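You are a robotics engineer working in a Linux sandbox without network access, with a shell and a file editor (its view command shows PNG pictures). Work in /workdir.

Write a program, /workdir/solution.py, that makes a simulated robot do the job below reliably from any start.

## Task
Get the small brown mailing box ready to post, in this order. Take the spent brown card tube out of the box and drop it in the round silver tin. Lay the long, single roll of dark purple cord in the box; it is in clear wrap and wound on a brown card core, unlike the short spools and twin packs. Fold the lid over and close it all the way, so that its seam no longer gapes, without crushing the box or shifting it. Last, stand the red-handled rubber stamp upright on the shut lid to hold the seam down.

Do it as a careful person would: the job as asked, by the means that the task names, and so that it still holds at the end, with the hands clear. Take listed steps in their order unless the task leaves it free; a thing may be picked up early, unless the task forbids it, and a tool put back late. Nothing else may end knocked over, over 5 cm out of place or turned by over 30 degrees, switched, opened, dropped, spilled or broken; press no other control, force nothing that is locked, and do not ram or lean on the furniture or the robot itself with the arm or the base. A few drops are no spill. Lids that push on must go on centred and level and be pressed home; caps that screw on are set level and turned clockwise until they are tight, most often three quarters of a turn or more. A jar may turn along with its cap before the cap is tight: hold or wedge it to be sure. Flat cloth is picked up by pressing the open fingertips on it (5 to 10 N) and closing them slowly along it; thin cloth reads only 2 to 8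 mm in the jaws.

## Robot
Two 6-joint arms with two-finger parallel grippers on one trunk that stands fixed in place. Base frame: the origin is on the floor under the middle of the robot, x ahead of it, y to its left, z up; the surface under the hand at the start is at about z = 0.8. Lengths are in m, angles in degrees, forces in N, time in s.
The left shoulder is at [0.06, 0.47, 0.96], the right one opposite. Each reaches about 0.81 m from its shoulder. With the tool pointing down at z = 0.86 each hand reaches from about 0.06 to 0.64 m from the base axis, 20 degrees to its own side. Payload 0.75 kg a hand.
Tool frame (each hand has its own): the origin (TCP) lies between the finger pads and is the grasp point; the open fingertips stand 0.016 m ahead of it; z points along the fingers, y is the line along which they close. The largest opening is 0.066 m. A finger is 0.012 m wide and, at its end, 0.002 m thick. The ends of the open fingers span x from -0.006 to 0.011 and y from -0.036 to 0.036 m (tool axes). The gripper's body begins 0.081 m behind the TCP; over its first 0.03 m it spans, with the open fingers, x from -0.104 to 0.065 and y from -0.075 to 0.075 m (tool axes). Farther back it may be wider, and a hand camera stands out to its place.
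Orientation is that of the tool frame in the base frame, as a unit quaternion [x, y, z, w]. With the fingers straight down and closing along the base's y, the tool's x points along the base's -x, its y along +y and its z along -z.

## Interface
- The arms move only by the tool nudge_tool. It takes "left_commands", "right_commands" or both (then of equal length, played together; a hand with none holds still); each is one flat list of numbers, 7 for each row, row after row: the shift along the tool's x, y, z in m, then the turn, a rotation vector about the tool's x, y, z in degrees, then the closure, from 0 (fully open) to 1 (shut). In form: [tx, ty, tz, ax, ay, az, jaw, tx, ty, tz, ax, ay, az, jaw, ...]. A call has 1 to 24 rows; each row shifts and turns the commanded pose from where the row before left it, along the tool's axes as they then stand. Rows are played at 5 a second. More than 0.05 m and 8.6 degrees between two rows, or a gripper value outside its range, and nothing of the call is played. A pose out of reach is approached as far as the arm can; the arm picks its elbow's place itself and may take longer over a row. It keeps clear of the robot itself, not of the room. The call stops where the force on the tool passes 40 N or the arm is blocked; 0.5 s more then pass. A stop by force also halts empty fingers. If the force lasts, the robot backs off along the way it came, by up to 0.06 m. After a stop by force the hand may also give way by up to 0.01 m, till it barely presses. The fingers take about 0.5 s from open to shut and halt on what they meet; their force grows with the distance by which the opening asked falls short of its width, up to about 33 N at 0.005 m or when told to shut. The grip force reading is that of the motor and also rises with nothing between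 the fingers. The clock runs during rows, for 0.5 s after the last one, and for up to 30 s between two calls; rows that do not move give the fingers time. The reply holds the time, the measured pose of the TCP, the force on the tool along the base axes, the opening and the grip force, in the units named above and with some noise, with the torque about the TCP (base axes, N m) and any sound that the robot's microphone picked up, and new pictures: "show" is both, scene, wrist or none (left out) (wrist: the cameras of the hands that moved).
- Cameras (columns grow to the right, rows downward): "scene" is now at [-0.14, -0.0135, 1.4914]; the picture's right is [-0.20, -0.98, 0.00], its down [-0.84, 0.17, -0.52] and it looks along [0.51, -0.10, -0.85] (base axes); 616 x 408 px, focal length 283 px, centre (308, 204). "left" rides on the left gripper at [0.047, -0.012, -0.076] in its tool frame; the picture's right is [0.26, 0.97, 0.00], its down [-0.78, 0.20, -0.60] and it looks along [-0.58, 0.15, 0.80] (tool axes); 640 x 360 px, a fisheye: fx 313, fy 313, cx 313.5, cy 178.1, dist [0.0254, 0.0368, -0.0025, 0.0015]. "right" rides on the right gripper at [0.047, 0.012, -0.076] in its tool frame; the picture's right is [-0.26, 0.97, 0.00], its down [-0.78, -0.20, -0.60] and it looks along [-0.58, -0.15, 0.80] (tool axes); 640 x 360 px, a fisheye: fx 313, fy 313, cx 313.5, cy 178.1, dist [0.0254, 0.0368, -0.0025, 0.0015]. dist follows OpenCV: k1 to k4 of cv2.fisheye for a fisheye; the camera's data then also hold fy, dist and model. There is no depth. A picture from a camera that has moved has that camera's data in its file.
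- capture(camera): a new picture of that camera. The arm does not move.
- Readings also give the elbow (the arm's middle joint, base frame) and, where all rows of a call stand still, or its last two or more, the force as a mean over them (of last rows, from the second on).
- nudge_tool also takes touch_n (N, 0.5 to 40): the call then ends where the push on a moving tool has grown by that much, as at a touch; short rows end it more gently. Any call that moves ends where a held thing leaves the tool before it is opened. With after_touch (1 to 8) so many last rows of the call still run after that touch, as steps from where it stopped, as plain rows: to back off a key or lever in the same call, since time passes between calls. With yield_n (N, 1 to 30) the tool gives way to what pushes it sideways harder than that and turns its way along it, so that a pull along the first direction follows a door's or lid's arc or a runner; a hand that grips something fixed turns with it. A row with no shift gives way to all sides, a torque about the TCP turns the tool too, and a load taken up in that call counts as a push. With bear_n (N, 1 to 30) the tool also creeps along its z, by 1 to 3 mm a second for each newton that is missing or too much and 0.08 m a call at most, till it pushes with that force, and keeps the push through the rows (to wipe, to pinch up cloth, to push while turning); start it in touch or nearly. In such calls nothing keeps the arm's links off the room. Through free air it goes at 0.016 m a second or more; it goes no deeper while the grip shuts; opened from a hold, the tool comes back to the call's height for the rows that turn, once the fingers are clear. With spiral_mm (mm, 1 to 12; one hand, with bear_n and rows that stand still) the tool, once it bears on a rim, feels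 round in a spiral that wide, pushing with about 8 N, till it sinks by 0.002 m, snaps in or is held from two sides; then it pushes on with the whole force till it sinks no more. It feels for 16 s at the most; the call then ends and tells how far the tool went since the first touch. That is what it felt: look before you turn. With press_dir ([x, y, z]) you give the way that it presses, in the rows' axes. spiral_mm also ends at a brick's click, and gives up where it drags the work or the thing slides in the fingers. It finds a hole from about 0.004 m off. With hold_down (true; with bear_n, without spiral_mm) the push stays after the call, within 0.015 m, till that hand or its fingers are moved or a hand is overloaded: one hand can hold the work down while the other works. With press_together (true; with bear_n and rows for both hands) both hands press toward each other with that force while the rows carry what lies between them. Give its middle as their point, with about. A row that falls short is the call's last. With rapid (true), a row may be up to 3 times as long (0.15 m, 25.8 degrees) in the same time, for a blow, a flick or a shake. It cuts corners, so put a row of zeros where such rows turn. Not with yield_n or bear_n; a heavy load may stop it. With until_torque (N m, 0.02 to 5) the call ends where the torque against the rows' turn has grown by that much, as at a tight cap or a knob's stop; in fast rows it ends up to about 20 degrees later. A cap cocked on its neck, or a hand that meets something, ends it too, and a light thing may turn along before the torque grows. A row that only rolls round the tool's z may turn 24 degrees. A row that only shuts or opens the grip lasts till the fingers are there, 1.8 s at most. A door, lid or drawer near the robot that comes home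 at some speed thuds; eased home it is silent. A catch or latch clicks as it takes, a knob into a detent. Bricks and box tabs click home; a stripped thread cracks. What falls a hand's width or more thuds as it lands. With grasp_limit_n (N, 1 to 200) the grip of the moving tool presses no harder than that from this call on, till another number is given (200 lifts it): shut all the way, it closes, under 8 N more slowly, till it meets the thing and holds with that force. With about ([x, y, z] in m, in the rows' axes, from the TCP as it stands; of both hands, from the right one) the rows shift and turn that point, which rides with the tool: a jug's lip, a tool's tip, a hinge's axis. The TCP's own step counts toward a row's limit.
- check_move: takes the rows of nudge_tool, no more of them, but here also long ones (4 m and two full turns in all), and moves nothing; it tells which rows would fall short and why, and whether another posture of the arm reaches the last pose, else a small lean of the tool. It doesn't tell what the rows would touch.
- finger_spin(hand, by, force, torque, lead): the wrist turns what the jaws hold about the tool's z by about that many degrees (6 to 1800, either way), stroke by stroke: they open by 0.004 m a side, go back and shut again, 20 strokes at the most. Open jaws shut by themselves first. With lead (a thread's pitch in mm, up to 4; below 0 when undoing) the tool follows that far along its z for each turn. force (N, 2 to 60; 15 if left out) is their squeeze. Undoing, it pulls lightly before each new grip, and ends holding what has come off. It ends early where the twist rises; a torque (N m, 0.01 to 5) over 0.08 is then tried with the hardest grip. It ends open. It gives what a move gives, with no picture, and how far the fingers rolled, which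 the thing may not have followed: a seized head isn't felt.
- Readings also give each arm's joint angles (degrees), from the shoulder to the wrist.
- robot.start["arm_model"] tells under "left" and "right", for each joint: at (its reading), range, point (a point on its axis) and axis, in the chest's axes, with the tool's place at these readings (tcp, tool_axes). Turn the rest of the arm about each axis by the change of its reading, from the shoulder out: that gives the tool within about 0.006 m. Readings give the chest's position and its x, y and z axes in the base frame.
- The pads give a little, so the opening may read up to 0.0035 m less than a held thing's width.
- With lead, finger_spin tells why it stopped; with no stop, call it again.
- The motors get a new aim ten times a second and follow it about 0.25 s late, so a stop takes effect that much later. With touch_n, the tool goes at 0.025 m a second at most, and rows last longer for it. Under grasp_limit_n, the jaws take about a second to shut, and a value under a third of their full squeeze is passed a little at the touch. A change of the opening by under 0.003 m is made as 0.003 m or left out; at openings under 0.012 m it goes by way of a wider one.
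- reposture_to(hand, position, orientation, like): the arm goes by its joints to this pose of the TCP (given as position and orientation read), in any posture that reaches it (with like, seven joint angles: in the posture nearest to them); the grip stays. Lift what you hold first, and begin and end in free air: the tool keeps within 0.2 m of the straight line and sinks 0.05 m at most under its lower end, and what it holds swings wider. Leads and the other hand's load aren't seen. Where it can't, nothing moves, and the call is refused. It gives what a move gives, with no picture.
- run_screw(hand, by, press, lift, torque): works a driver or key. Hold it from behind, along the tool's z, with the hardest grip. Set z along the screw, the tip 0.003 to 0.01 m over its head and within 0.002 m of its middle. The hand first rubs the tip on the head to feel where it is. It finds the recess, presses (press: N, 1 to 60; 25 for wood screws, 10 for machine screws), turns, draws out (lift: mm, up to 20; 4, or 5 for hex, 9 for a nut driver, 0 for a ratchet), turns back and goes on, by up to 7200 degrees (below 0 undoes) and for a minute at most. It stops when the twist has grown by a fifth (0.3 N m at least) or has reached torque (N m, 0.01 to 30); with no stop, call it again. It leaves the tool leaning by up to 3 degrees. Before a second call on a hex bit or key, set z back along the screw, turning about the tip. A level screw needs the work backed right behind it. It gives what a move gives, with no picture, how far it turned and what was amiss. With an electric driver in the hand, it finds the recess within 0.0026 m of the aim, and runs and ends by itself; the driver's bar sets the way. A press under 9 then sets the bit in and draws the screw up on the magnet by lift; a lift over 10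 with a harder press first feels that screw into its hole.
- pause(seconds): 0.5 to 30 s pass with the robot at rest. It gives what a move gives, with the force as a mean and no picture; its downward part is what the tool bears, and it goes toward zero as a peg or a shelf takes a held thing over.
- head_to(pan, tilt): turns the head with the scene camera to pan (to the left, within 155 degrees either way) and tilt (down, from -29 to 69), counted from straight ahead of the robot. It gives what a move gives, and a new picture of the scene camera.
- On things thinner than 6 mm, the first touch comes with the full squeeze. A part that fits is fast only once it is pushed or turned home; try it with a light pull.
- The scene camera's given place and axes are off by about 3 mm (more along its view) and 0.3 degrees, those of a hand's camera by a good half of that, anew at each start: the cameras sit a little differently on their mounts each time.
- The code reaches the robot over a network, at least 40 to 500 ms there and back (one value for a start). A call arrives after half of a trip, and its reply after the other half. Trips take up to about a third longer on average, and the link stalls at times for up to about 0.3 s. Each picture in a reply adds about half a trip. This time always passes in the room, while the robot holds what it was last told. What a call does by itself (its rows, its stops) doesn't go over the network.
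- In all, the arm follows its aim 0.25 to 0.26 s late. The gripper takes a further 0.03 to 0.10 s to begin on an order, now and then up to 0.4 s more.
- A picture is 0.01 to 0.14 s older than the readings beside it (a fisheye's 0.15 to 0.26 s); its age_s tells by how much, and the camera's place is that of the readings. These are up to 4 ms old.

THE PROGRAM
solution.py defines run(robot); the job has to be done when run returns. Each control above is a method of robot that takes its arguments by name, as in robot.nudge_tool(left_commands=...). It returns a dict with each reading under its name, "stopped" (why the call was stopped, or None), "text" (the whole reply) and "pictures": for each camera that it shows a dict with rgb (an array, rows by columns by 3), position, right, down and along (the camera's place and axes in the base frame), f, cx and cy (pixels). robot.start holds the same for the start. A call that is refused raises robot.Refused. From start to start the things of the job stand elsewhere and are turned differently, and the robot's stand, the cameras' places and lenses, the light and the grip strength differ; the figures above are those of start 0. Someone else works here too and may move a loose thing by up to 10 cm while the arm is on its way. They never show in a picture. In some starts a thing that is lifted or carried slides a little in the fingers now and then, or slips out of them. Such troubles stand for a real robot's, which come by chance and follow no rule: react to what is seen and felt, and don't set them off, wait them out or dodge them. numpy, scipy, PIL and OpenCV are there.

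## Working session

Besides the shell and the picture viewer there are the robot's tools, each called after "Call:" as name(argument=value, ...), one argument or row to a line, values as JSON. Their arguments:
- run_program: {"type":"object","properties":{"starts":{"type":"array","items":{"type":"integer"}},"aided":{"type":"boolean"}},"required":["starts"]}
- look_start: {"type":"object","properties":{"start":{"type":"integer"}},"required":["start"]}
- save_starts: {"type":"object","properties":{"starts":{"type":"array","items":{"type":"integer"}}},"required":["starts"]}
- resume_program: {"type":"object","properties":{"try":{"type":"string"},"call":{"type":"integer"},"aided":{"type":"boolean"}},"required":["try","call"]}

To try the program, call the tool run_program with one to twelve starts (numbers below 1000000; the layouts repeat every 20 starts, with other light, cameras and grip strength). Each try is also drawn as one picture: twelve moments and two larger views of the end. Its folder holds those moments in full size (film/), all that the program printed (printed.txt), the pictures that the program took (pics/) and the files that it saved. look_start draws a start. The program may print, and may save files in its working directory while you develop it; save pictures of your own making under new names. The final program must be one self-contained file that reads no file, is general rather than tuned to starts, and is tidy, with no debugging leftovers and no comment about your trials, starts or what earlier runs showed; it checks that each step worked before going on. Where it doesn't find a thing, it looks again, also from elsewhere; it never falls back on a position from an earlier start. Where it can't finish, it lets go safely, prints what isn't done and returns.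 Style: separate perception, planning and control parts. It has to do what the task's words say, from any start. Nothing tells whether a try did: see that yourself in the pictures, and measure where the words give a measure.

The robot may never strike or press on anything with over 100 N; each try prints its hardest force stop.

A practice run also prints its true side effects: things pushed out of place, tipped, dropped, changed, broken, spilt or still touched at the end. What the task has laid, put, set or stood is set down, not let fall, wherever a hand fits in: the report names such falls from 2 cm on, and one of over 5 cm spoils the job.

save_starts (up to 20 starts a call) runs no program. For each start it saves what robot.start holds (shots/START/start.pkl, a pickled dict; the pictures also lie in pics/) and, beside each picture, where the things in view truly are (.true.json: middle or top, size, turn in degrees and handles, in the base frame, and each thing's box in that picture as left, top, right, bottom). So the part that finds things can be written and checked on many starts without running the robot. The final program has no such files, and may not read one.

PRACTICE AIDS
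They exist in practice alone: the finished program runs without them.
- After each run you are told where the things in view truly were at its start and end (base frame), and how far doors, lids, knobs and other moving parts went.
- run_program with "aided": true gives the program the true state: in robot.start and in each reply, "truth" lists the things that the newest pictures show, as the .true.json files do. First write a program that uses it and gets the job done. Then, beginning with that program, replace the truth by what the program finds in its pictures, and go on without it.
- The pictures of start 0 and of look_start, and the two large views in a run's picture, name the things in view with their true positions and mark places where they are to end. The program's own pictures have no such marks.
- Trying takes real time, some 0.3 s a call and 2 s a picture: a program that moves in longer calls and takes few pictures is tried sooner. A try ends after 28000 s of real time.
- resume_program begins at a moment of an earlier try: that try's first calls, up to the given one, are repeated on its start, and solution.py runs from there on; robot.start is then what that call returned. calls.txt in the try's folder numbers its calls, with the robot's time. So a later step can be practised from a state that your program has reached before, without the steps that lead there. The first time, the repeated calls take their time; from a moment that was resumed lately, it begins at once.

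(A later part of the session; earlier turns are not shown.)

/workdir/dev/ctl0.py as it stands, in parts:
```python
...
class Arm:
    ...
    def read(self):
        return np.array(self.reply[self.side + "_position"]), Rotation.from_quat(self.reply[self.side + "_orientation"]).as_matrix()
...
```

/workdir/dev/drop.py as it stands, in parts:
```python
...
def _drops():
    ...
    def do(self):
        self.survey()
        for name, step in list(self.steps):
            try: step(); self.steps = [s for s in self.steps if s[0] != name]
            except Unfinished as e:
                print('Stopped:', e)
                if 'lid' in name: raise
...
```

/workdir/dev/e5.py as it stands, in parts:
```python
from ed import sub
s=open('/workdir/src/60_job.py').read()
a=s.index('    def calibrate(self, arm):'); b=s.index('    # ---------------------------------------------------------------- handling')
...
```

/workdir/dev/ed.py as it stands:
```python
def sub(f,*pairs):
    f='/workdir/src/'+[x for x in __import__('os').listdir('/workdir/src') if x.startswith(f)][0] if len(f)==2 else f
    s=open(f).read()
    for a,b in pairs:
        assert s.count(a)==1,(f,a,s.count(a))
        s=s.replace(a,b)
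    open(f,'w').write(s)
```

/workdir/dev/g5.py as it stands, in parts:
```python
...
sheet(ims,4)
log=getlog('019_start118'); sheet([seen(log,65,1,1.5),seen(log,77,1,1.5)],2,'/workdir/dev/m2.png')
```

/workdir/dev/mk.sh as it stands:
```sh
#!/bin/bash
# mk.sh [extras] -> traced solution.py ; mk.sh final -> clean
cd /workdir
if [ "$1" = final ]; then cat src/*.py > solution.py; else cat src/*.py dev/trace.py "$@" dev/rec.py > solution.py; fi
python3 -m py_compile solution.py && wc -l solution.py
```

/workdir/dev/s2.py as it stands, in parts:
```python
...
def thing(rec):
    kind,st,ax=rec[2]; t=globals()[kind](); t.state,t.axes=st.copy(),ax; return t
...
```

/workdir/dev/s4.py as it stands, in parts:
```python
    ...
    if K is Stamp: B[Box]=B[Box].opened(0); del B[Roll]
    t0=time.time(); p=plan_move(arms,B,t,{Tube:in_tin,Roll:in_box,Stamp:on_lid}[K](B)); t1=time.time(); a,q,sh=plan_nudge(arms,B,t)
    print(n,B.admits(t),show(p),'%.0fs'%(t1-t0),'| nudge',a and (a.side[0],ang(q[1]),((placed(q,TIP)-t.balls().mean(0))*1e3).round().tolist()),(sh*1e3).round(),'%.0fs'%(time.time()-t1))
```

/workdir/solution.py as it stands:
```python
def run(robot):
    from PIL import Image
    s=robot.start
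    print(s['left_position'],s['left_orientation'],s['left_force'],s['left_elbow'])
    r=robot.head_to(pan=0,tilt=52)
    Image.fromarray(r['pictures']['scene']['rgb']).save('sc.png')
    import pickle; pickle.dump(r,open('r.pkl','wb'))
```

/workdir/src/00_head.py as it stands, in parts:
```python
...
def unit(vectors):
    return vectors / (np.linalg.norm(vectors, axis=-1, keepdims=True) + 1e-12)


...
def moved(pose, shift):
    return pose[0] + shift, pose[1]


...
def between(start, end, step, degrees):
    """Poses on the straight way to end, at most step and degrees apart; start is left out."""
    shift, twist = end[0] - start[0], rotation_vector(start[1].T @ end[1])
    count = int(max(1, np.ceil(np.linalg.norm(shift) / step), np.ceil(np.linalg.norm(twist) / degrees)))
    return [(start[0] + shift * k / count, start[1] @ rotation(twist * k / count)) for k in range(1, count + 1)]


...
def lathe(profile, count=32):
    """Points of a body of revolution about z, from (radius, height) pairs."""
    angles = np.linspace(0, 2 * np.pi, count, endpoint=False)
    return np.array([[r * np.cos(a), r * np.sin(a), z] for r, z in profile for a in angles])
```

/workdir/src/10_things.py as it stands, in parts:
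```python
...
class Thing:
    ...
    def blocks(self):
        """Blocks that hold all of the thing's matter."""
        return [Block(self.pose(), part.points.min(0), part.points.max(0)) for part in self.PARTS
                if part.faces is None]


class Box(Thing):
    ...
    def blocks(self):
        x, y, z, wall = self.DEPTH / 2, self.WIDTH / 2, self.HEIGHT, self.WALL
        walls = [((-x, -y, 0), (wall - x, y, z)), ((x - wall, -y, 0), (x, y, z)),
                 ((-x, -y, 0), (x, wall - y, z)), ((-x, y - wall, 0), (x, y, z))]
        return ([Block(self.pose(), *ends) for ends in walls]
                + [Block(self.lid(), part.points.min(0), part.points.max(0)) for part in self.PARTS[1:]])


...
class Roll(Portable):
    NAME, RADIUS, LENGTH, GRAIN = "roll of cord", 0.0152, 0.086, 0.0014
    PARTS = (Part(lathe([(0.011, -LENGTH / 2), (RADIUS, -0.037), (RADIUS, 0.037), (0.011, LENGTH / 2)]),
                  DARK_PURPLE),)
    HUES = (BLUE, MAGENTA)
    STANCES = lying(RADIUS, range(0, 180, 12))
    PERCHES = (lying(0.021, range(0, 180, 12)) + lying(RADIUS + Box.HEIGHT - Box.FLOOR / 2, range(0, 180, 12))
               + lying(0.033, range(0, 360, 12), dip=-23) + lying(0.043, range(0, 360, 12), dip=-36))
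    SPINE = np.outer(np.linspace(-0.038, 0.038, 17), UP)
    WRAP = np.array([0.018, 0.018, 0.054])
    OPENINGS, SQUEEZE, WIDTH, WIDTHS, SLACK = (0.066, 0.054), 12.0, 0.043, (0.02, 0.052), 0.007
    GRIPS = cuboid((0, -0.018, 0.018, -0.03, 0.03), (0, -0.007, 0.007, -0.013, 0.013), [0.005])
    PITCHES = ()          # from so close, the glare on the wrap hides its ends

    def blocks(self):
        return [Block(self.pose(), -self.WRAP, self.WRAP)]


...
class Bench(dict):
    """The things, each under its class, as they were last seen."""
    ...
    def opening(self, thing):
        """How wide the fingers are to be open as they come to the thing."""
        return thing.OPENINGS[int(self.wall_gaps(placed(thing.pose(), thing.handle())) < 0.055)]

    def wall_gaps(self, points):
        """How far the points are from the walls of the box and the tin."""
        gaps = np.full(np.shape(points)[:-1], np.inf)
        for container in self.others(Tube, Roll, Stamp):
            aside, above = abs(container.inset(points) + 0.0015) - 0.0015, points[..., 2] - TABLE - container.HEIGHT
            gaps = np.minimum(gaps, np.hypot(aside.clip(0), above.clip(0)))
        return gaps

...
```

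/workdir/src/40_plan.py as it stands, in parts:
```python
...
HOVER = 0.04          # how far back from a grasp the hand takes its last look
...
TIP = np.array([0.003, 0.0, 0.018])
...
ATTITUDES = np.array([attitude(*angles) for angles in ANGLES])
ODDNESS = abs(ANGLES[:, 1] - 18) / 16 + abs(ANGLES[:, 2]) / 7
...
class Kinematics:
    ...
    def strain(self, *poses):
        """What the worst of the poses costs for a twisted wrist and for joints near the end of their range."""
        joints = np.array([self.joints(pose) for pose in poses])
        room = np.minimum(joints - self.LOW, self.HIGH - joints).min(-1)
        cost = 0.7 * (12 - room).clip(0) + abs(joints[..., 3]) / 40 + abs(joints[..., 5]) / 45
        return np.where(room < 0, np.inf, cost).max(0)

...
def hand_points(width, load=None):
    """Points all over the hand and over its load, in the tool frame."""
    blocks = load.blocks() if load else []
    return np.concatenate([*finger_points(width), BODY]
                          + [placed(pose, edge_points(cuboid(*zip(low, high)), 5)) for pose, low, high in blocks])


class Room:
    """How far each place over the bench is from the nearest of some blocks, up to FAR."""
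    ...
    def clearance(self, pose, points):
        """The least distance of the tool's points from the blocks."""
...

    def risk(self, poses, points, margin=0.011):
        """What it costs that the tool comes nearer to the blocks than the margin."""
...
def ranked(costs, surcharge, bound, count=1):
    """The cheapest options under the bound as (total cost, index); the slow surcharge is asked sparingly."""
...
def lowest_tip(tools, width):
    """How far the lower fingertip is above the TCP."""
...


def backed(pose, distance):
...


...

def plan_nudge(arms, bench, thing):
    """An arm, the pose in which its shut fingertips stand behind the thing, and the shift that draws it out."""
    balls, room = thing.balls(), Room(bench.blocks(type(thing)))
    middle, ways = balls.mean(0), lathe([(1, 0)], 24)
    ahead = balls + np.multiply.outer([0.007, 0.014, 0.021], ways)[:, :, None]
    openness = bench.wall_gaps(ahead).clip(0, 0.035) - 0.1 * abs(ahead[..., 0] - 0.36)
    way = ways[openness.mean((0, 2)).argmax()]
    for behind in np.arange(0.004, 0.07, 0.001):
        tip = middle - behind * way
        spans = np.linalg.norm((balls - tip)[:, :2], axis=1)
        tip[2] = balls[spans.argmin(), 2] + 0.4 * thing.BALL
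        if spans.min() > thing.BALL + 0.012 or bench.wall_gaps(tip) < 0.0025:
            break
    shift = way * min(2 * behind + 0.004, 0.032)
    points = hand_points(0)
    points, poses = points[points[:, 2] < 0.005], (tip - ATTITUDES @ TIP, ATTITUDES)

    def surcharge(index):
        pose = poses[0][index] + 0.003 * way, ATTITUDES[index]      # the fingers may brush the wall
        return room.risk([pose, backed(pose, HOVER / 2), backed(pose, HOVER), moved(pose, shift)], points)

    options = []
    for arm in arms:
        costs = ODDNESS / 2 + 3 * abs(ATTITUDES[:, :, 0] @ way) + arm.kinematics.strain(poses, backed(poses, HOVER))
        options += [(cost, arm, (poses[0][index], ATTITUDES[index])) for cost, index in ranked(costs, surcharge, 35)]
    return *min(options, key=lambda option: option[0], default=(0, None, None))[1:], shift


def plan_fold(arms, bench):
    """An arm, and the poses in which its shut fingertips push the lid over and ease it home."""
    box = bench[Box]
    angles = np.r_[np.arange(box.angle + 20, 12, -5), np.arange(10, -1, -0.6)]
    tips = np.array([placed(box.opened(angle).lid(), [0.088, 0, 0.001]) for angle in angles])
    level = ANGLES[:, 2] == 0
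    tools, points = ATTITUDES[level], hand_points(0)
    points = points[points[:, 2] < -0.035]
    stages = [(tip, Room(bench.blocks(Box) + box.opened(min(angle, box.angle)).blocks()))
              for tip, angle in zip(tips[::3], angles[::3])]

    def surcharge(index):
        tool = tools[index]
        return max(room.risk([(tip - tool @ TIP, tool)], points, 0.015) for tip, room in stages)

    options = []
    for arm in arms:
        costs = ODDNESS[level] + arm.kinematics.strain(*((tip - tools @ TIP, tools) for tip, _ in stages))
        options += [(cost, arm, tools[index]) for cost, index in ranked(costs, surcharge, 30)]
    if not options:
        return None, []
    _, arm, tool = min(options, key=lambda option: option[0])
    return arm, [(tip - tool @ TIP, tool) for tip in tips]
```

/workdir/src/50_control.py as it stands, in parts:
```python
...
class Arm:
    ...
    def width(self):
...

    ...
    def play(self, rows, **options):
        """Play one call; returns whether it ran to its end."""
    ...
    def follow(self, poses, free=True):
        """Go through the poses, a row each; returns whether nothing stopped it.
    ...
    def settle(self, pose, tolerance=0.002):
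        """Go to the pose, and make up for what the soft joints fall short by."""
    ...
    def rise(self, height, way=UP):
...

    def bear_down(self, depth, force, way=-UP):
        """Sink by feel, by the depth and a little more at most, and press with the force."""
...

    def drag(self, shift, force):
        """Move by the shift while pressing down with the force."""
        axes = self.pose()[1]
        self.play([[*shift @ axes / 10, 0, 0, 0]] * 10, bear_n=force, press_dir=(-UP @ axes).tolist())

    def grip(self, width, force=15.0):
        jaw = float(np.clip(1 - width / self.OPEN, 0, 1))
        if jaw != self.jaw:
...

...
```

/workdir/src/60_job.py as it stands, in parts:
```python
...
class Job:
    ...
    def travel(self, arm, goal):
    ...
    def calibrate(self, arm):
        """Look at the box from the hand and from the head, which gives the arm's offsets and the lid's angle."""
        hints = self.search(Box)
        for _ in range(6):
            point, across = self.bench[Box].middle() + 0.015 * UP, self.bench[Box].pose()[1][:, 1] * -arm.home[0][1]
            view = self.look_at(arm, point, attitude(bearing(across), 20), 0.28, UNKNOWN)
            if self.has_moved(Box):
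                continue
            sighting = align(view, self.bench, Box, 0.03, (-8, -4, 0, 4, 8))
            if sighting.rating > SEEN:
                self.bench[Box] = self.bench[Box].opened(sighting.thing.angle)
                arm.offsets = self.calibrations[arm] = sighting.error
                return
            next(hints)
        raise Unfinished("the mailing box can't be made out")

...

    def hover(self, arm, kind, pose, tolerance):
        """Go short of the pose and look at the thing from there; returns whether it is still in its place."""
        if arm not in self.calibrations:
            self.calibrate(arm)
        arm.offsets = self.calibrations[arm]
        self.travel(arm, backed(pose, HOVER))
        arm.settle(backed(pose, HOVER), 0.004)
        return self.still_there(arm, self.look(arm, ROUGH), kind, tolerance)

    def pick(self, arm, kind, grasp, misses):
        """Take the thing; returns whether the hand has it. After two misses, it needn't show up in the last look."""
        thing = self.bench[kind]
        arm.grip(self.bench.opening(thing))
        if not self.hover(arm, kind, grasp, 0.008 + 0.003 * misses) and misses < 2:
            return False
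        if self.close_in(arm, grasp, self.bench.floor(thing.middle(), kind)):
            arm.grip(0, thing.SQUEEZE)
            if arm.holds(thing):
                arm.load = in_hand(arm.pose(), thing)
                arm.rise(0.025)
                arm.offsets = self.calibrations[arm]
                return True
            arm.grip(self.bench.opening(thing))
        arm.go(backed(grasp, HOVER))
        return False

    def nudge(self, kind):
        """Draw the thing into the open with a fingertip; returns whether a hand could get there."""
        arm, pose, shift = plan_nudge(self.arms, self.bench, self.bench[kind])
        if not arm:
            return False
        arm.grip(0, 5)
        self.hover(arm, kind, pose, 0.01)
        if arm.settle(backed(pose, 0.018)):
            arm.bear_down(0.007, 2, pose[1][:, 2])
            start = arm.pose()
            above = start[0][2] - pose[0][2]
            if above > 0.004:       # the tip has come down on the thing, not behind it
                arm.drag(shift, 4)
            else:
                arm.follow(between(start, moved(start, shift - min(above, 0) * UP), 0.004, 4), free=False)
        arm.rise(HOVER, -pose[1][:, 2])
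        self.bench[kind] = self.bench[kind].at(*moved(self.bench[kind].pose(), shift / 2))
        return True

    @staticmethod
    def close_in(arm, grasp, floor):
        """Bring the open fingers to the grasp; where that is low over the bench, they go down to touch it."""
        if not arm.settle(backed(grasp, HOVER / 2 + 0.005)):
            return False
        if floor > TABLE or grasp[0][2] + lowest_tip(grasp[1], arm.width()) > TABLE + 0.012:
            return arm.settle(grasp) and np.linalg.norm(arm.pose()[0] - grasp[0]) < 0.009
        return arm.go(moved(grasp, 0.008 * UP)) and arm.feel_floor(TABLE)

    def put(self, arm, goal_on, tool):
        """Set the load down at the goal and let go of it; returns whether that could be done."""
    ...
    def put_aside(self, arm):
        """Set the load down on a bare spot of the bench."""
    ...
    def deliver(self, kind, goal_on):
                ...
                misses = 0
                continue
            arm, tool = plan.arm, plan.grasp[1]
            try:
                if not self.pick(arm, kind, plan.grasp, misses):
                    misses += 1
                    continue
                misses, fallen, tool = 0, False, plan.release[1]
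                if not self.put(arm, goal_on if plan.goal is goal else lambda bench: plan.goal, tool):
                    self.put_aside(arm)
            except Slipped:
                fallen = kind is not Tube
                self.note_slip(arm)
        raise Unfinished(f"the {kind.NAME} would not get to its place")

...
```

```bash
cd /workdir/dev; cat > /tmp/e.py <<'E'
import sys; sys.path.insert(0,'/workdir/dev')
from ed import sub
s=open('/workdir/src/40_plan.py').read()
old=s[s.index('def plan_nudge'):s.index('def plan_fold')]
new='''def likely_pushes(bench, thing):
    """Spots behind the thing, each with the shift of a fingertip that takes it into the open; the best first."""
    balls, pushes = thing.balls(), []

    def openness(points):
        gaps = bench.wall_gaps(points).clip(0, 0.035) - 0.1 * abs(points[..., 0] - 0.36)
        return np.mean(gaps.mean(-1) + gaps.max(-1))

    for way in lathe([(1, 0)], 24):
        tips = balls.mean(0) - np.outer(np.arange(0.004, 0.08, 0.001), way)
        spans = np.linalg.norm((balls - tips[:, None])[..., :2], axis=2) - thing.BALL
        tips[:, 2] = balls[spans.argmin(1), 2] + 0.4 * thing.BALL
        last = np.argmax((spans.min(1) > 0.02) | (bench.wall_gaps(tips) < 0.0025))
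        leeway = spans[last].min()
        gain = openness(balls + np.multiply.outer([0.01, 0.02, 0.03], way)[:, None]) - openness(balls)
        pushes.append((gain * max(leeway + 0.005, 0.0001), tips[last], way * (leeway + 0.028)))
    return [push[1:] for push in sorted(pushes, key=lambda push: -push[0])[:6]]


def plan_nudge(arms, bench, thing):
    """An arm, the pose in which its shut fingertips stand behind the thing, and their shift; or None."""
    room, points, options = Room(bench.blocks(type(thing))), hand_points(0), []
    points = points[points[:, 2] < 0.005]
    for rank, (tip, shift) in enumerate(likely_pushes(bench, thing)):
        poses = tip - ATTITUDES @ TIP, ATTITUDES

        def surcharge(index):
            pose = poses[0][index] + 0.003 * unit(shift), ATTITUDES[index]      # the fingers may brush the wall
            return room.risk([pose, backed(pose, HOVER / 2), backed(pose, HOVER), moved(pose, shift)], points)

        for arm in arms:
            costs = (3 * rank + ODDNESS / 2 + 3 * abs(ATTITUDES[:, :, 0] @ unit(shift))
                     + arm.kinematics.strain(poses, backed(poses, HOVER)))
            options += [(cost, (arm, (poses[0][index], ATTITUDES[index]), shift))
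                        for cost, index in ranked(costs, surcharge, 40)]
    return min(options, key=lambda option: option[0], default=(0, None))[1]


'''
sub('40',(old,new))
sub('50',('''    def drag(self, shift, force):
        """Move by the shift while pressing down with the force."""
        axes = self.pose()[1]
        self.play([[*shift @ axes / 10, 0, 0, 0]] * 10, bear_n=force, press_dir=(-UP @ axes).tolist())

''','''    def push(self, shift):
        """Move slowly by the shift, with a fingertip against something."""
        self.follow(between(self.pose(), moved(self.pose(), shift), 0.003, 4), free=False)

'''))
s=open('/workdir/src/60_job.py').read()
old=s[s.index('    def nudge('):s.index('    @staticmethod\n    def close_in')]
new='''    def nudge(self, kind):
        """Push the thing into the open with a fingertip; returns whether a hand could get there."""
        plan = plan_nudge(self.arms, self.bench, self.bench[kind])
        if not plan:
            return False
        arm, pose, shift = plan
        self.hover(arm, kind, pose, 0, 0.01)
        if arm.settle(backed(pose, 0.018)):
            arm.bear_down(0.007, 2, pose[1][:, 2])
            arm.push(shift + max(pose[0][2] - arm.pose()[0][2], 0) * UP)
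        arm.rise(HOVER, -pose[1][:, 2])
        self.bench[kind] = self.bench[kind].at(*moved(self.bench[kind].pose(), shift / 2))
        return True

    def tip_over(self, arm):
        """Set the roll down in the open, and roll it a quarter turn with the tip of an open finger."""
        self.put_aside(arm)
        arm.grip(arm.OPEN)
        room, points, tool = Room(self.bench.blocks(Roll) + Bench.STOCK), hand_points(arm.OPEN), arm.pose()[1]
        start = np.r_[arm.pose()[0][:2], TABLE + 1.6 * Roll.RADIUS - lowest_tip(tool, arm.OPEN)], tool
        way = max(np.outer([1, -1], unit(tool[:, 1] * [1, 1, 0])),
                  key=lambda way: room.clearance(moved(start, 0.05 * way), points) + 0.001 * way[0])
        if arm.settle(start):
            arm.push(0.048 * way)
        arm.rise(HOVER)
        self.bench[Roll] = self.bench[Roll].at(*moved(self.bench[Roll].pose(), 0.028 * way))

'''
sub('60',(old,new),
('''    def hover(self, arm, kind, pose, tolerance):''','''    def hover(self, arm, kind, pose, opening, tolerance):'''),
('''        arm.offsets = self.calibrations[arm]
        self.travel(arm, backed(pose, HOVER))''','''        arm.offsets = self.calibrations[arm]
        arm.grip(opening)
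        self.travel(arm, backed(pose, HOVER))'''),
('''        arm.grip(self.bench.opening(thing))
        if not self.hover(arm, kind, grasp, 0.008 + 0.003 * misses) and misses < 2:''','''        if not self.hover(arm, kind, grasp, self.bench.opening(thing), 0.008 + 0.003 * misses) and misses < 2:'''),
('''                if not self.put(arm, goal_on if plan.goal is goal else lambda bench: plan.goal, tool):
''','''                if kind is Roll and arm.width() < Roll.ON_EDGE and rounds_left > 7:
                    self.tip_over(arm)
                elif not self.put(arm, goal_on if plan.goal is goal else lambda bench: plan.goal, tool):
'''))
sub('10',('''    PITCHES = ()          # from so close''','''    ON_EDGE = 0.034       # if it reads narrower, the stiff seam of its wrap stands up higher than the box
    PITCHES = ()          # from so close'''))
E
python3 /tmp/e.py; cat trace.py; sed -i 's/a,q,sh=plan_nudge(arms,B,t)/a,q,sh=plan_nudge(arms,B,t) or (None,None,np.zeros(3))/; s/p=plan_move(arms,B,t,{Tube:in_tin,Roll:in_box,Stamp:on_lid}\[K\](B));//; s/,show(p),/,/' s4.py; python3 s4.py
```

```text
def _trace():
    import time
    def fmt(x):
        if isinstance(x, Sighting): return 'S(%.2f %s)' % (x.rating, fmt(x.thing))
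        if isinstance(x, Transfer): return 'T(%.1f %s %s -> %s %s)' % (x.cost, x.arm and x.arm.side, fmt(x.grasp), fmt(x.release), fmt(x.goal.landmark))
        if isinstance(x, Box): return 'Box%s yaw %.1f lid %.1f' % (x.state[:2].round(4), rotation_vector(x.pose()[1])[2], x.angle)
        if isinstance(x, Thing): return '%s%s z%s' % (type(x).__name__, x.pose()[0].round(4), x.pose()[1][:, 2].round(2))
        if isinstance(x, type): return x.__name__
        if isinstance(x, Arm): return x.side
        if isinstance(x, np.ndarray) and x.shape == (3, 3):
            a = Rotation.from_matrix(x @ np.diag([-1., 1, -1])).as_euler('ZYX', degrees=True); return '<%d,%d,%d>' % tuple(np.round(a * [1, -1, 1]))
        if isinstance(x, np.ndarray): return str(x.round(3))
        if isinstance(x, Goal): return ''
        if isinstance(x, tuple): return '(' + ' '.join(fmt(y) for y in x) + ')'
        if isinstance(x, (float, np.floating)): return '%.3f' % x
        return str(x) if isinstance(x, (bool, np.bool_, int, str, type(None))) else ''
    def wrap(owner, name, args=True):
        f = owner[name] if isinstance(owner, dict) else getattr(owner, name)
        def g(*a, **k):
            if name == 'find': before = ([(k.__name__, x.state.copy(), x.axes) for k, x in a[1].items()], a[2].__name__, a[3], a[4], a[0].error.copy(), a[0].spread)
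            t = time.process_time(); r = f(*a, **k); extra = ''
            if name in ('find', 'align') and r.error is not None and isinstance(a[0], HandView): extra = ' d%s e%s' % (((a[0].tool(r.error)[0] - a[0].tool()[0]) * 1e3).round(0), r.error.round(1))
            if name in ('find', 'align', 'find_in_hand'): REC.log[-1].setdefault('seen', []).append((name, r.rating, r.thing and (type(r.thing).__name__, r.thing.state, r.thing.axes), r.error))
            if name == 'find': REC.log[-1].setdefault('finds', []).append(before)
            if isinstance(a[0], Arm) and not isinstance(owner, dict): extra = ' at %s w%.3f F%s' % (a[0].pose()[0].round(4), a[0].width(), np.round(a[0].reply[a[0].side + '_force']))
            print(' %3d %s %s => %s%s %.0fs' % (len(REC.log) - 1, name, ' '.join(filter(None, map(fmt, a))) if args else '', fmt(r), extra, time.process_time() - t)); return r
        if isinstance(owner, dict): owner[name] = g
        else: setattr(owner, name, g)
    for n in ('find', 'align'): wrap(globals(), n, False)
    for n in ('find_in_hand',): wrap(globals(), n)
    for n in ('plan_move', 'plan_nudge'): wrap(globals(), n, False)
    for n in ('settle', 'bear_down', 'grip', 'rise', 'feel_floor', 'go'): wrap(Arm, n)
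    for n in ('travel', 'pick', 'put', 'lower', 'note_slip', 'has_moved', 'put_aside', 'nudge'): wrap(Job, n)
    play = Arm.play
    def p(self, rows, **o):
        n = len(REC.log)
        try: return play(self, rows, **o)
        finally:
            s = REC.log[n]; snd = [l for l in s['text'].splitlines() if 'sound' in l.lower() or 'hear' in l.lower()]
            if s['stopped'] or snd: print('! %d %s %s' % (n, s['stopped'], snd))
    Arm.play = p
_trace()
tube far wall True 0s | nudge ('r', '<0,18,0>', [9.0, -34.0, 5.0]) [-11.  41.   0.] 1s
tube 46 True 0s | nudge ('l', '<0,18,-24>', [16.0, -28.0, 5.0]) [-20.  35.   0.] 1s
tube hinge True 0s | nudge ('l', '<-165,34,8>', [-9.0, 34.0, 5.0]) [ 11. -41.   0.] 1s
tube left True 0s | nudge ('r', '<60,26,24>', [6.0, 10.0, 5.0]) [-13. -23.   0.] 1s
tube corner True 0s | nudge ('l', '<15,-30,-24>', [-6.0, -10.0, 5.0]) [13. 23.  0.] 1s
tube tin True 0s | nudge ('r', '<-90,34,0>', [36.0, -10.0, 5.0]) [-47.  12.   0.] 0s
tube lean True 0s | nudge ('r', '<165,26,0>', [-18.0, -30.0, 10.0]) [24. 42.  0.] 0s
tube under lid True 0s | nudge ('r', '<15,58,-16>', [9.0, -34.0, 5.0]) [-11.  41.   0.] 1s
roll left True 0s | nudge ('l', '<-90,18,0>', [65.0, -17.0, 5.0]) [-47.  13.   0.] 0s
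roll right True 0s | nudge ('r', '<105,26,0>', [65.0, 17.0, 5.0]) [-47. -13.   0.] 1s
roll in far True 0s | nudge ('r', '<30,10,8>', [14.0, -0.0, 5.0]) [-31.   0.   0.] 1s
roll in hinge True 0s | nudge ('r', '<120,34,16>', [-14.0, -0.0, 5.0]) [30.  0.  0.] 1s
roll out far True 0s | nudge ('r', '<105,58,8>', [-14.0, 0.0, 5.0]) [30.  0.  0.] 1s
roll 106 True 0s | nudge ('l', '<-135,10,8>', [40.0, -40.0, 5.0]) [-34.  34.   0.] 0s
roll in 20 True 0s | nudge ('l', '<0,26,0>', [27.0, -0.0, 5.0]) [-44.   0.   0.] 1s
roll in 26 True 0s | nudge ('l', '<-75,34,8>', [21.0, 6.0, 5.0]) [-36. -10.   0.] 1s
roll in -20 True 0s | nudge ('r', '<120,34,16>', [-27.0, -0.0, 5.0]) [43.  0.  0.] 1s
roll in -26 True 0s | nudge ('r', '<120,34,16>', [-21.0, -0.0, 5.0]) [38.  0.  0.] 1s
roll in diag True 0s | nudge ('r', '<75,34,16>', [15.0, 55.0, 5.0]) [-11. -43.   0.] 1s
roll lean False 0s | nudge ('l', '<-15,-6,0>', [16.0, 61.0, 24.0]) [-13. -47.   0.] 0s
roll lean out False 0s | nudge ('l', '<30,2,-8>', [28.0, -48.0, 24.0]) [-24.  42.   0.] 0s
stamp 44 True 0s | nudge ('r', '<45,26,0>', [59.0, -0.0, 5.0]) [-48.   0.   0.] 0s
stamp 44b True 0s | nudge ('r', '<105,10,-16>', [60.0, 16.0, 5.0]) [-47. -13.   0.] 0s
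```

```bash
cd /workdir; sed -i "s/'put_aside', 'nudge')/'put_aside', 'nudge', 'tip_over')/" dev/trace.py; sed -e 's/^DROPS = .*/DROPS = {Tube: 0, Roll: 1, Stamp: 0}/' -e 's/for name, step in list(self.steps):/for name, step in list(self.steps)[:3]:/' dev/drop.py > dev/drop2.py; bash dev/mk.sh dev/drop2.py
```

```text
1755 solution.py
```

Call:
run_program(
  starts=[40,60,61,62,63,65,68,75],
  aided=true,
)

```text
start 40: the program ran to its end; ended at 274 s after 89 calls; force stops 0; side effects: none; picture: runs/022_start40/film.png
truly, at the start (base frame, m): spent card core middle [0.39, 0.0, 0.825], turned -90.0 degrees; scrap tin top [0.449, -0.274, 0.804], turned -103.0 degrees; wrapped purple cone middle [0.444, 0.176, 0.815], turned -90.0 degrees; mailing box top [0.39, 0.0, 0.804], turned 90.0 degrees; mailing box lid middle [0.318, 0.0, 0.901], turned to 110.0 degrees (shut 0.0, open 115.0); rubber stamp middle [0.276, -0.201, 0.839], turned -111.0 degrees; mailing box top top [0.314, 0.0, 0.905], turned 90.0 degrees; scrap tin middle [0.449, -0.274, 0.825], turned -103.0 degrees; kraft mailing box middle [0.39, 0.0, 0.821], turned 90.0 degrees; prussian blue cord spool middle [0.603, 0.118, 0.922], turned -90.0 degrees; bench scale tare button middle [0.544, -0.255, 0.819], slid to -0.0 (shut 0.0, open 0.002); whale-fall blue cord spool middle [0.603, 0.089, 0.922], turned -90.0 degrees; iceland blue cord spool middle [0.603, 0.148, 0.922], turned -90.0 degrees; jade blue cord spool middle [0.603, 0.059, 0.922], turned -90.0 degrees; wave blue cord spool middle [0.632, 0.118, 0.956], turned -90.0 degrees; moonlight blue cord spool middle [0.632, 0.088, 0.956], turned -90.0 degrees
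truly, at the end (base frame, m): spent card core middle [0.442, -0.278, 0.825], turned -179.0 degrees; scrap tin top [0.449, -0.274, 0.804], turned -103.0 degrees; wrapped purple cone middle [0.384, -0.004, 0.821], turned 169.0 degrees; mailing box top [0.396, -0.002, 0.804], turned 89.0 degrees; mailing box lid middle [0.405, -0.002, 0.842], turned to -0.0 degrees (shut 0.0, open 115.0); rubber stamp middle [0.276, -0.201, 0.839], turned -111.0 degrees; mailing box top top [0.411, -0.002, 0.844], turned 89.0 degrees; sponge middle [0.32, -0.6, 0.816]; scrap tin middle [0.449, -0.274, 0.825], turned -103.0 degrees; empty bobbin middle [0.535, 0.545, 0.822], turned 110.0 degrees; empty bobbin middle [0.525, 0.59, 0.822], turned 70.0 degrees; wrapped ivory spool middle [0.554, 0.444, 0.814], turned 46.0 degrees; wrapped coral spool middle [0.538, 0.336, 0.814], turned 72.0 degrees; wrapped lilac spool middle [0.527, 0.292, 0.814], turned 174.0 degrees; red cord sample sachet middle [0.55, -0.565, 0.801], turned -86.0 degrees; blue cord cone middle [0.605, 0.5, 0.862], turned -90.0 degrees
truly, parts that move: mailing box lid turns from 0 (shut) to 115 (open) degrees: 110 at the start, -0 to 110.5 on the way, -0 at the end; bench scale tare button slides from 0 (shut) to 2 (open) mm: -0 at the start, -0 to -0 on the way, -0 at the end; spray bottle trigger turns from 0 (shut) to 20 (open) degrees: -0 at the start, -0 to -0 on the way, -0 at the end
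! 78 None ['heard: thud']
Not done: stand the stamp on the lid.

start 60: the program ran to its end; ended at 240 s after 85 calls; force stops 0; side effects: none; picture: runs/022_start60/film.png
truly, at the start (base frame, m): spent card core middle [0.39, 0.0, 0.825], turned -90.0 degrees; scrap tin top [0.449, -0.274, 0.804], turned -103.0 degrees; wrapped purple cone middle [0.444, 0.176, 0.815], turned -90.0 degrees; mailing box top [0.39, 0.0, 0.804], turned 90.0 degrees; mailing box lid middle [0.318, 0.0, 0.901], turned to 110.0 degrees (shut 0.0, open 115.0); rubber stamp middle [0.276, -0.201, 0.839], turned -111.0 degrees; mailing box top top [0.314, 0.0, 0.905], turned 90.0 degrees; kraft mailing box middle [0.39, 0.0, 0.821], turned 90.0 degrees; scrap tin middle [0.449, -0.274, 0.825], turned -103.0 degrees; bench scale tare button middle [0.544, -0.255, 0.819], slid to -0.0 (shut 0.0, open 0.002); navy twin pack middle [0.562, -0.06, 0.814], turned -93.0 degrees; slate twin pack middle [0.57, -0.014, 0.814], turned -110.0 degrees; jade blue cord spool middle [0.603, 0.059, 0.922], turned -90.0 degrees; whale-fall blue cord spool middle [0.603, 0.089, 0.922], turned -90.0 degrees; prussian blue cord spool middle [0.603, 0.118, 0.922], turned -90.0 degrees; iceland blue cord spool middle [0.603, 0.148, 0.922], turned -90.0 degrees
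truly, at the end (base frame, m): spent card core middle [0.438, -0.274, 0.825], turned -166.0 degrees; scrap tin top [0.444, -0.272, 0.804], turned -105.0 degrees; mailing box top [0.39, -0.001, 0.804], turned 90.0 degrees; mailing box lid middle [0.399, -0.001, 0.842], turned to -0.0 degrees (shut 0.0, open 115.0); rubber stamp middle [0.276, -0.201, 0.839], turned -111.0 degrees; mailing box top top [0.405, -0.001, 0.844], turned 90.0 degrees; sponge middle [0.32, -0.6, 0.816]; scrap tin middle [0.444, -0.272, 0.825], turned -105.0 degrees; spray bottle trigger middle [0.388, -0.807, 1.025], turned to -0.0 degrees (shut 0.0, open 20.0); empty bobbin middle [0.535, 0.545, 0.822], turned 110.0 degrees; empty bobbin middle [0.525, 0.59, 0.822], turned 70.0 degrees; wrapped ivory spool middle [0.554, 0.443, 0.814], turned 46.0 degrees; wrapped coral spool middle [0.538, 0.336, 0.814], turned 72.0 degrees; wrapped lilac spool middle [0.527, 0.291, 0.814], turned 174.0 degrees; red cord sample sachet middle [0.55, -0.565, 0.801], turned -86.0 degrees; blue cord cone middle [0.605, 0.5, 0.862], turned -90.0 degrees
truly, parts that move: mailing box lid turns from 0 (shut) to 115 (open) degrees: 110 at the start, -0 to 110.1 on the way, -0 at the end; bench scale tare button slides from 0 (shut) to 2 (open) mm: -0 at the start, -0 to -0 on the way, -0 at the end; spray bottle trigger turns from 0 (shut) to 20 (open) degrees: -0 at the start, -0 to -0 on the way, -0 at the end
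Not done: stand the stamp on the lid.

start 61: the program ran to its end; ended at 240 s after 82 calls; force stops 0; side effects: none; picture: runs/022_start61/film.png
truly, at the start (base frame, m): spent card core middle [0.39, 0.0, 0.825], turned -90.0 degrees; scrap tin top [0.327, -0.153, 0.804], turned 58.0 degrees; wrapped purple cone middle [0.444, 0.176, 0.815], turned -90.0 degrees; mailing box top [0.39, 0.0, 0.804], turned 90.0 degrees; mailing box lid middle [0.318, 0.0, 0.901], turned to 110.0 degrees (shut 0.0, open 115.0); rubber stamp middle [0.267, -0.297, 0.839], turned 113.0 degrees; mailing box top top [0.314, 0.0, 0.905], turned 90.0 degrees; scrap tin middle [0.327, -0.153, 0.825], turned 58.0 degrees; kraft mailing box middle [0.39, 0.0, 0.821], turned 90.0 degrees; iceland blue cord spool middle [0.603, 0.148, 0.922], turned -90.0 degrees; prussian blue cord spool middle [0.603, 0.118, 0.922], turned -90.0 degrees; whale-fall blue cord spool middle [0.603, 0.089, 0.922], turned -90.0 degrees; jade blue cord spool middle [0.603, 0.059, 0.922], turned -90.0 degrees; sea blue cord spool middle [0.632, 0.147, 0.956], turned -90.0 degrees; wave blue cord spool middle [0.632, 0.118, 0.956], turned -90.0 degrees; moonlight blue cord spool middle [0.632, 0.088, 0.956], turned -90.0 degrees
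truly, at the end (base frame, m): spent card core middle [0.325, -0.155, 0.825], turned -167.0 degrees; scrap tin top [0.327, -0.153, 0.804], turned 59.0 degrees; wrapped purple cone middle [0.386, -0.009, 0.818], turned 180.0 degrees; mailing box top [0.394, 0.0, 0.804], turned 90.0 degrees; mailing box lid middle [0.403, 0.0, 0.842], turned to -0.0 degrees (shut 0.0, open 115.0); rubber stamp middle [0.267, -0.297, 0.839], turned 113.0 degrees; mailing box top top [0.409, 0.0, 0.844], turned 90.0 degrees; sponge middle [0.32, -0.6, 0.816]; scrap tin middle [0.327, -0.153, 0.825], turned 59.0 degrees; empty bobbin middle [0.535, 0.545, 0.822], turned 110.0 degrees; wrapped ivory spool middle [0.554, 0.444, 0.814], turned 46.0 degrees; wrapped coral spool middle [0.538, 0.336, 0.814], turned 72.0 degrees; wrapped lilac spool middle [0.527, 0.292, 0.814], turned 174.0 degrees; red cord sample sachet middle [0.55, -0.565, 0.801], turned -86.0 degrees; blue cord cone middle [0.605, 0.5, 0.862], turned -90.0 degrees; blossom twin pack middle [0.585, 0.389, 0.814], turned -52.0 degrees
truly, parts that move: mailing box lid turns from 0 (shut) to 115 (open) degrees: 110 at the start, -0 to 110.2 on the way, -0 at the end; bench scale tare button slides from 0 (shut) to 2 (open) mm: -0 at the start, -0 to -0 on the way, -0 at the end; spray bottle trigger turns from 0 (shut) to 20 (open) degrees: -0 at the start, -0 to -0 on the way, -0 at the end
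Not done: stand the stamp on the lid.

start 62: the program ran to its end; ended at 363 s after 136 calls; force stops 0; side effects: none; picture: runs/022_start62/film.png
truly, at the start (base frame, m): spent card core middle [0.39, 0.0, 0.825], turned -90.0 degrees; scrap tin top [0.303, -0.207, 0.804], turned -32.0 degrees; wrapped purple cone middle [0.444, 0.176, 0.815], turned -90.0 degrees; mailing box top [0.39, 0.0, 0.804], turned 90.0 degrees; mailing box lid middle [0.318, 0.0, 0.901], turned to 110.0 degrees (shut 0.0, open 115.0); rubber stamp middle [0.41, -0.277, 0.839], turned -136.0 degrees; mailing box top top [0.314, 0.0, 0.905], turned 90.0 degrees; scrap tin middle [0.303, -0.207, 0.825], turned -32.0 degrees; kraft mailing box middle [0.39, 0.0, 0.821], turned 90.0 degrees; bench scale tare button middle [0.544, -0.255, 0.819], slid to -0.0 (shut 0.0, open 0.002); iceland blue cord spool middle [0.603, 0.148, 0.922], turned -90.0 degrees; prussian blue cord spool middle [0.603, 0.118, 0.922], turned -90.0 degrees; whale-fall blue cord spool middle [0.603, 0.089, 0.922], turned -90.0 degrees; jade blue cord spool middle [0.603, 0.059, 0.922], turned -90.0 degrees; sea blue cord spool middle [0.632, 0.147, 0.956], turned -90.0 degrees; wave blue cord spool middle [0.632, 0.118, 0.956], turned -90.0 degrees
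truly, at the end (base frame, m): spent card core middle [0.298, -0.214, 0.825], turned -166.0 degrees; scrap tin top [0.303, -0.207, 0.804], turned -32.0 degrees; mailing box top [0.393, -0.006, 0.804], turned 89.0 degrees; mailing box lid middle [0.402, -0.006, 0.842], turned to -0.0 degrees (shut 0.0, open 115.0); rubber stamp middle [0.41, -0.277, 0.839], turned -136.0 degrees; mailing box top top [0.408, -0.006, 0.844], turned 89.0 degrees; sponge middle [0.32, -0.6, 0.816]; scrap tin middle [0.303, -0.207, 0.825], turned -32.0 degrees; spray bottle trigger middle [0.388, -0.807, 1.025], turned to -0.0 degrees (shut 0.0, open 20.0); wrapped ivory spool middle [0.554, 0.444, 0.814], turned 46.0 degrees; wrapped coral spool middle [0.538, 0.336, 0.814], turned 72.0 degrees; wrapped lilac spool middle [0.527, 0.292, 0.814], turned 174.0 degrees; red cord sample sachet middle [0.55, -0.565, 0.801], turned -86.0 degrees; blue cord cone middle [0.605, 0.5, 0.862], turned -90.0 degrees; blossom twin pack middle [0.585, 0.389, 0.814], turned -52.0 degrees; bench scale tare button middle [0.544, -0.255, 0.819], slid to -0.0 (shut 0.0, open 0.002)
truly, parts that move: mailing box lid turns from 0 (shut) to 115 (open) degrees: 110 at the start, -0 to 114.4 on the way, -0 at the end; bench scale tare button slides from 0 (shut) to 2 (open) mm: -0 at the start, -0 to -0 on the way, -0 at the end; spray bottle trigger turns from 0 (shut) to 20 (open) degrees: -0 at the start, -0 to -0 on the way, -0 at the end
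! 92 stopped in row 4 (left hand): the held thing left the tool; the commanded pose is now the measured one []
Not done: stand the stamp on the lid.

start 63: the program ran to its end; ended at 307 s after 108 calls; force stops 0; side effects: none; picture: runs/022_start63/film.png
truly, at the start (base frame, m): spent card core middle [0.39, 0.0, 0.825], turned -90.0 degrees; scrap tin top [0.453, -0.295, 0.804], turned -91.0 degrees; wrapped purple cone middle [0.444, 0.176, 0.815], turned -90.0 degrees; mailing box top [0.39, 0.0, 0.804], turned 90.0 degrees; mailing box lid middle [0.318, 0.0, 0.901], turned to 110.0 degrees (shut 0.0, open 115.0); rubber stamp middle [0.333, -0.304, 0.839], turned 86.0 degrees; mailing box top top [0.314, 0.0, 0.905], turned 90.0 degrees; kraft mailing box middle [0.39, 0.0, 0.821], turned 90.0 degrees; scrap tin middle [0.453, -0.295, 0.825], turned -91.0 degrees; bench scale tare button middle [0.544, -0.255, 0.819], slid to -0.0 (shut 0.0, open 0.002); prussian blue cord spool middle [0.603, 0.118, 0.922], turned -90.0 degrees; whale-fall blue cord spool middle [0.603, 0.089, 0.922], turned -90.0 degrees; iceland blue cord spool middle [0.603, 0.148, 0.922], turned -90.0 degrees; jade blue cord spool middle [0.603, 0.059, 0.922], turned -90.0 degrees; navy twin pack middle [0.562, -0.06, 0.814], turned -93.0 degrees; wave blue cord spool middle [0.632, 0.118, 0.956], turned -90.0 degrees
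truly, at the end (base frame, m): spent card core middle [0.449, -0.297, 0.825], turned 151.0 degrees; scrap tin top [0.453, -0.295, 0.804], turned -91.0 degrees; mailing box top [0.391, -0.001, 0.804], turned 89.0 degrees; mailing box lid middle [0.4, -0.001, 0.842], turned to -0.0 degrees (shut 0.0, open 115.0); rubber stamp middle [0.333, -0.304, 0.839], turned 86.0 degrees; mailing box top top [0.406, -0.001, 0.844], turned 89.0 degrees; sponge middle [0.32, -0.6, 0.816]; scrap tin middle [0.453, -0.295, 0.825], turned -91.0 degrees; spray bottle trigger middle [0.388, -0.807, 1.025], turned to -0.0 degrees (shut 0.0, open 20.0); wrapped ivory spool middle [0.554, 0.443, 0.814], turned 46.0 degrees; wrapped coral spool middle [0.538, 0.336, 0.814], turned 72.0 degrees; wrapped lilac spool middle [0.527, 0.291, 0.814], turned 174.0 degrees; red cord sample sachet middle [0.55, -0.565, 0.801], turned -86.0 degrees; blue cord cone middle [0.605, 0.5, 0.862], turned -90.0 degrees; blossom twin pack middle [0.585, 0.389, 0.814], turned -52.0 degrees; green cord sample sachet middle [0.54, -0.645, 0.801], turned -96.0 degrees
truly, parts that move: mailing box lid turns from 0 (shut) to 115 (open) degrees: 110 at the start, -0 to 110.5 on the way, -0 at the end; bench scale tare button slides from 0 (shut) to 2 (open) mm: -0 at the start, -0 to -0 on the way, -0 at the end; spray bottle trigger turns from 0 (shut) to 20 (open) degrees: -0 at the start, -0 to -0 on the way, -0 at the end; printer power switch turns from -12 (shut) to 12 (open) degrees: -12 at the start, -12 to -12 on the way, -12 at the end; print button slides from 0 (shut) to 2 (open) mm: -0 at the start, -0 to -0 on the way, -0 at the end
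! 100 None ['heard: thud']
Not done: stand the stamp on the lid.

start 65: the program ran to its end; ended at 295 s after 121 calls; force stops 0; side effects: none; picture: runs/022_start65/film.png
truly, at the start (base frame, m): spent card core middle [0.39, 0.1, 0.825], turned -90.0 degrees; scrap tin top [0.412, -0.088, 0.804], turned -139.0 degrees; wrapped purple cone middle [0.444, 0.276, 0.815], turned -90.0 degrees; mailing box top [0.39, 0.1, 0.804], turned 90.0 degrees; mailing box lid middle [0.318, 0.1, 0.901], turned to 110.0 degrees (shut 0.0, open 115.0); rubber stamp middle [0.3, -0.183, 0.839], turned 72.0 degrees; mailing box top top [0.314, 0.1, 0.905], turned 90.0 degrees; kraft mailing box middle [0.39, 0.1, 0.821], turned 90.0 degrees; scrap tin middle [0.412, -0.088, 0.825], turned -139.0 degrees; jade blue cord spool middle [0.603, 0.159, 0.922], turned -90.0 degrees; whale-fall blue cord spool middle [0.603, 0.189, 0.922], turned -90.0 degrees; prussian blue cord spool middle [0.603, 0.218, 0.922], turned -90.0 degrees; iceland blue cord spool middle [0.603, 0.248, 0.922], turned -90.0 degrees; kraft sample tray middle [0.62, 0.18, 0.944], turned -90.0 degrees; moonlight blue cord spool middle [0.632, 0.188, 0.956], turned -90.0 degrees; wave blue cord spool middle [0.632, 0.218, 0.956], turned -90.0 degrees
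truly, at the end (base frame, m): spent card core middle [0.412, -0.091, 0.825], turned -44.0 degrees; scrap tin top [0.411, -0.088, 0.804], turned -139.0 degrees; mailing box top [0.391, 0.099, 0.804], turned 90.0 degrees; mailing box lid middle [0.4, 0.099, 0.842], turned to -0.0 degrees (shut 0.0, open 115.0); rubber stamp middle [0.3, -0.183, 0.839], turned 72.0 degrees; mailing box top top [0.406, 0.099, 0.844], turned 90.0 degrees; sponge middle [0.32, -0.5, 0.816]; spray bottle trigger middle [0.388, -0.707, 1.025], turned to -0.0 degrees (shut 0.0, open 20.0); spray bottle middle [0.42, -0.725, 0.935], turned -30.0 degrees; wrapped lilac spool middle [0.527, 0.391, 0.814], turned 174.0 degrees; wrapped coral spool middle [0.538, 0.436, 0.814], turned 72.0 degrees; red cord sample sachet middle [0.55, -0.465, 0.801], turned -86.0 degrees; green cord sample sachet middle [0.54, -0.545, 0.801], turned -96.0 degrees; wrapped ivory spool middle [0.554, 0.543, 0.814], turned 46.0 degrees; blossom twin pack middle [0.585, 0.489, 0.814], turned -52.0 degrees; empty bobbin middle [0.535, 0.645, 0.822], turned 110.0 degrees
truly, parts that move: mailing box lid turns from 0 (shut) to 115 (open) degrees: 110 at the start, -0 to 110.1 on the way, -0 at the end; bench scale tare button slides from 0 (shut) to 2 (open) mm: -0 at the start, -0 to -0 on the way, -0 at the end; spray bottle trigger turns from 0 (shut) to 20 (open) degrees: -0 at the start, -0 to -0 on the way, -0 at the end
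! 110 None ['heard: thud']
Not done: stand the stamp on the lid.

start 68: the program ran to its end; ended at 253 s after 84 calls; force stops 0; side effects: none; picture: runs/022_start68/film.png
truly, at the start (base frame, m): spent card core middle [0.39, 0.1, 0.825], turned -90.0 degrees; scrap tin top [0.444, -0.169, 0.804], turned 177.0 degrees; wrapped purple cone middle [0.444, 0.276, 0.815], turned -90.0 degrees; mailing box top [0.39, 0.1, 0.804], turned 90.0 degrees; mailing box lid middle [0.318, 0.1, 0.901], turned to 110.0 degrees (shut 0.0, open 115.0); rubber stamp middle [0.266, -0.222, 0.839], turned 49.0 degrees; mailing box top top [0.314, 0.1, 0.905], turned 90.0 degrees; kraft mailing box middle [0.39, 0.1, 0.821], turned 90.0 degrees; scrap tin middle [0.444, -0.169, 0.825], turned 177.0 degrees; jade blue cord spool middle [0.603, 0.159, 0.922], turned -90.0 degrees; whale-fall blue cord spool middle [0.603, 0.189, 0.922], turned -90.0 degrees; prussian blue cord spool middle [0.603, 0.218, 0.922], turned -90.0 degrees; iceland blue cord spool middle [0.603, 0.248, 0.922], turned -90.0 degrees; kraft sample tray middle [0.62, 0.18, 0.944], turned -90.0 degrees; moonlight blue cord spool middle [0.632, 0.188, 0.956], turned -90.0 degrees; wave blue cord spool middle [0.632, 0.218, 0.956], turned -90.0 degrees
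truly, at the end (base frame, m): spent card core middle [0.451, -0.162, 0.815], turned -63.0 degrees; scrap tin top [0.442, -0.163, 0.804], turned 180.0 degrees; mailing box top [0.39, 0.099, 0.804], turned 90.0 degrees; mailing box lid middle [0.399, 0.099, 0.842], turned to -0.0 degrees (shut 0.0, open 115.0); rubber stamp middle [0.266, -0.222, 0.839], turned 49.0 degrees; mailing box top top [0.405, 0.099, 0.844], turned 90.0 degrees; sponge middle [0.32, -0.5, 0.816]; spray bottle trigger middle [0.388, -0.707, 1.025], turned to -0.0 degrees (shut 0.0, open 20.0); spray bottle middle [0.42, -0.725, 0.935], turned -30.0 degrees; wrapped lilac spool middle [0.527, 0.392, 0.814], turned 174.0 degrees; wrapped coral spool middle [0.538, 0.436, 0.814], turned 72.0 degrees; red cord sample sachet middle [0.55, -0.465, 0.801], turned -86.0 degrees; green cord sample sachet middle [0.54, -0.545, 0.801], turned -96.0 degrees; wrapped ivory spool middle [0.554, 0.544, 0.814], turned 46.0 degrees; blossom twin pack middle [0.585, 0.489, 0.814], turned -52.0 degrees; scrap tin middle [0.442, -0.163, 0.825], turned 180.0 degrees
truly, parts that move: mailing box lid turns from 0 (shut) to 115 (open) degrees: 110 at the start, -0 to 110.2 on the way, -0 at the end; bench scale tare button slides from 0 (shut) to 2 (open) mm: -0 at the start, -0 to -0 on the way, -0 at the end; spray bottle trigger turns from 0 (shut) to 20 (open) degrees: -0 at the start, -0 to -0 on the way, -0 at the end
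Not done: stand the stamp on the lid.

start 75: the program ran to its end; ended at 216 s after 79 calls; force stops 0; side effects: none; picture: runs/022_start75/film.png
truly, at the start (base frame, m): spent card core middle [0.39, 0.05, 0.825], turned -90.0 degrees; scrap tin top [0.296, -0.128, 0.804], turned -77.0 degrees; wrapped purple cone middle [0.444, 0.226, 0.815], turned -90.0 degrees; mailing box top [0.39, 0.05, 0.804], turned 90.0 degrees; mailing box lid middle [0.318, 0.05, 0.901], turned to 110.0 degrees (shut 0.0, open 115.0); rubber stamp middle [0.394, -0.27, 0.839], turned 16.0 degrees; mailing box top top [0.314, 0.05, 0.905], turned 90.0 degrees; scrap tin middle [0.296, -0.128, 0.825], turned -77.0 degrees; kraft mailing box middle [0.39, 0.05, 0.821], turned 90.0 degrees; jade blue cord spool middle [0.603, 0.109, 0.922], turned -90.0 degrees; whale-fall blue cord spool middle [0.603, 0.139, 0.922], turned -90.0 degrees; navy twin pack middle [0.562, -0.01, 0.814], turned -93.0 degrees; bench scale tare button middle [0.544, -0.205, 0.819], slid to -0.0 (shut 0.0, open 0.002); prussian blue cord spool middle [0.603, 0.168, 0.922], turned -90.0 degrees; iceland blue cord spool middle [0.603, 0.198, 0.922], turned -90.0 degrees; kraft sample tray middle [0.62, 0.13, 0.944], turned -90.0 degrees
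truly, at the end (base frame, m): spent card core middle [0.293, -0.134, 0.825], turned -121.0 degrees; scrap tin top [0.296, -0.128, 0.804], turned -77.0 degrees; mailing box top [0.39, 0.048, 0.804], turned 90.0 degrees; mailing box lid middle [0.399, 0.048, 0.842], turned to -0.0 degrees (shut 0.0, open 115.0); rubber stamp middle [0.394, -0.27, 0.839], turned 16.0 degrees; mailing box top top [0.405, 0.048, 0.844], turned 90.0 degrees; sponge middle [0.32, -0.55, 0.816]; spray bottle trigger middle [0.388, -0.757, 1.025], turned to -0.0 degrees (shut 0.0, open 20.0); wrapped coral spool middle [0.538, 0.386, 0.814], turned 72.0 degrees; wrapped lilac spool middle [0.527, 0.341, 0.814], turned 174.0 degrees; scrap tin middle [0.296, -0.128, 0.825], turned -77.0 degrees; wrapped ivory spool middle [0.554, 0.493, 0.814], turned 46.0 degrees; red cord sample sachet middle [0.55, -0.515, 0.801], turned -86.0 degrees; spray bottle middle [0.42, -0.775, 0.935], turned -30.0 degrees; green cord sample sachet middle [0.54, -0.595, 0.801], turned -96.0 degrees; blossom twin pack middle [0.585, 0.439, 0.814], turned -52.0 degrees
truly, parts that move: mailing box lid turns from 0 (shut) to 115 (open) degrees: 110 at the start, -0 to 110.1 on the way, -0 at the end; bench scale tare button slides from 0 (shut) to 2 (open) mm: -0 at the start, -0 to -0 on the way, -0 at the end; spray bottle trigger turns from 0 (shut) to 20 (open) degrees: -0 at the start, -0 to -0 on the way, -0 at the end
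! 68 None ['heard: thud']
Not done: stand the stamp on the lid.
```

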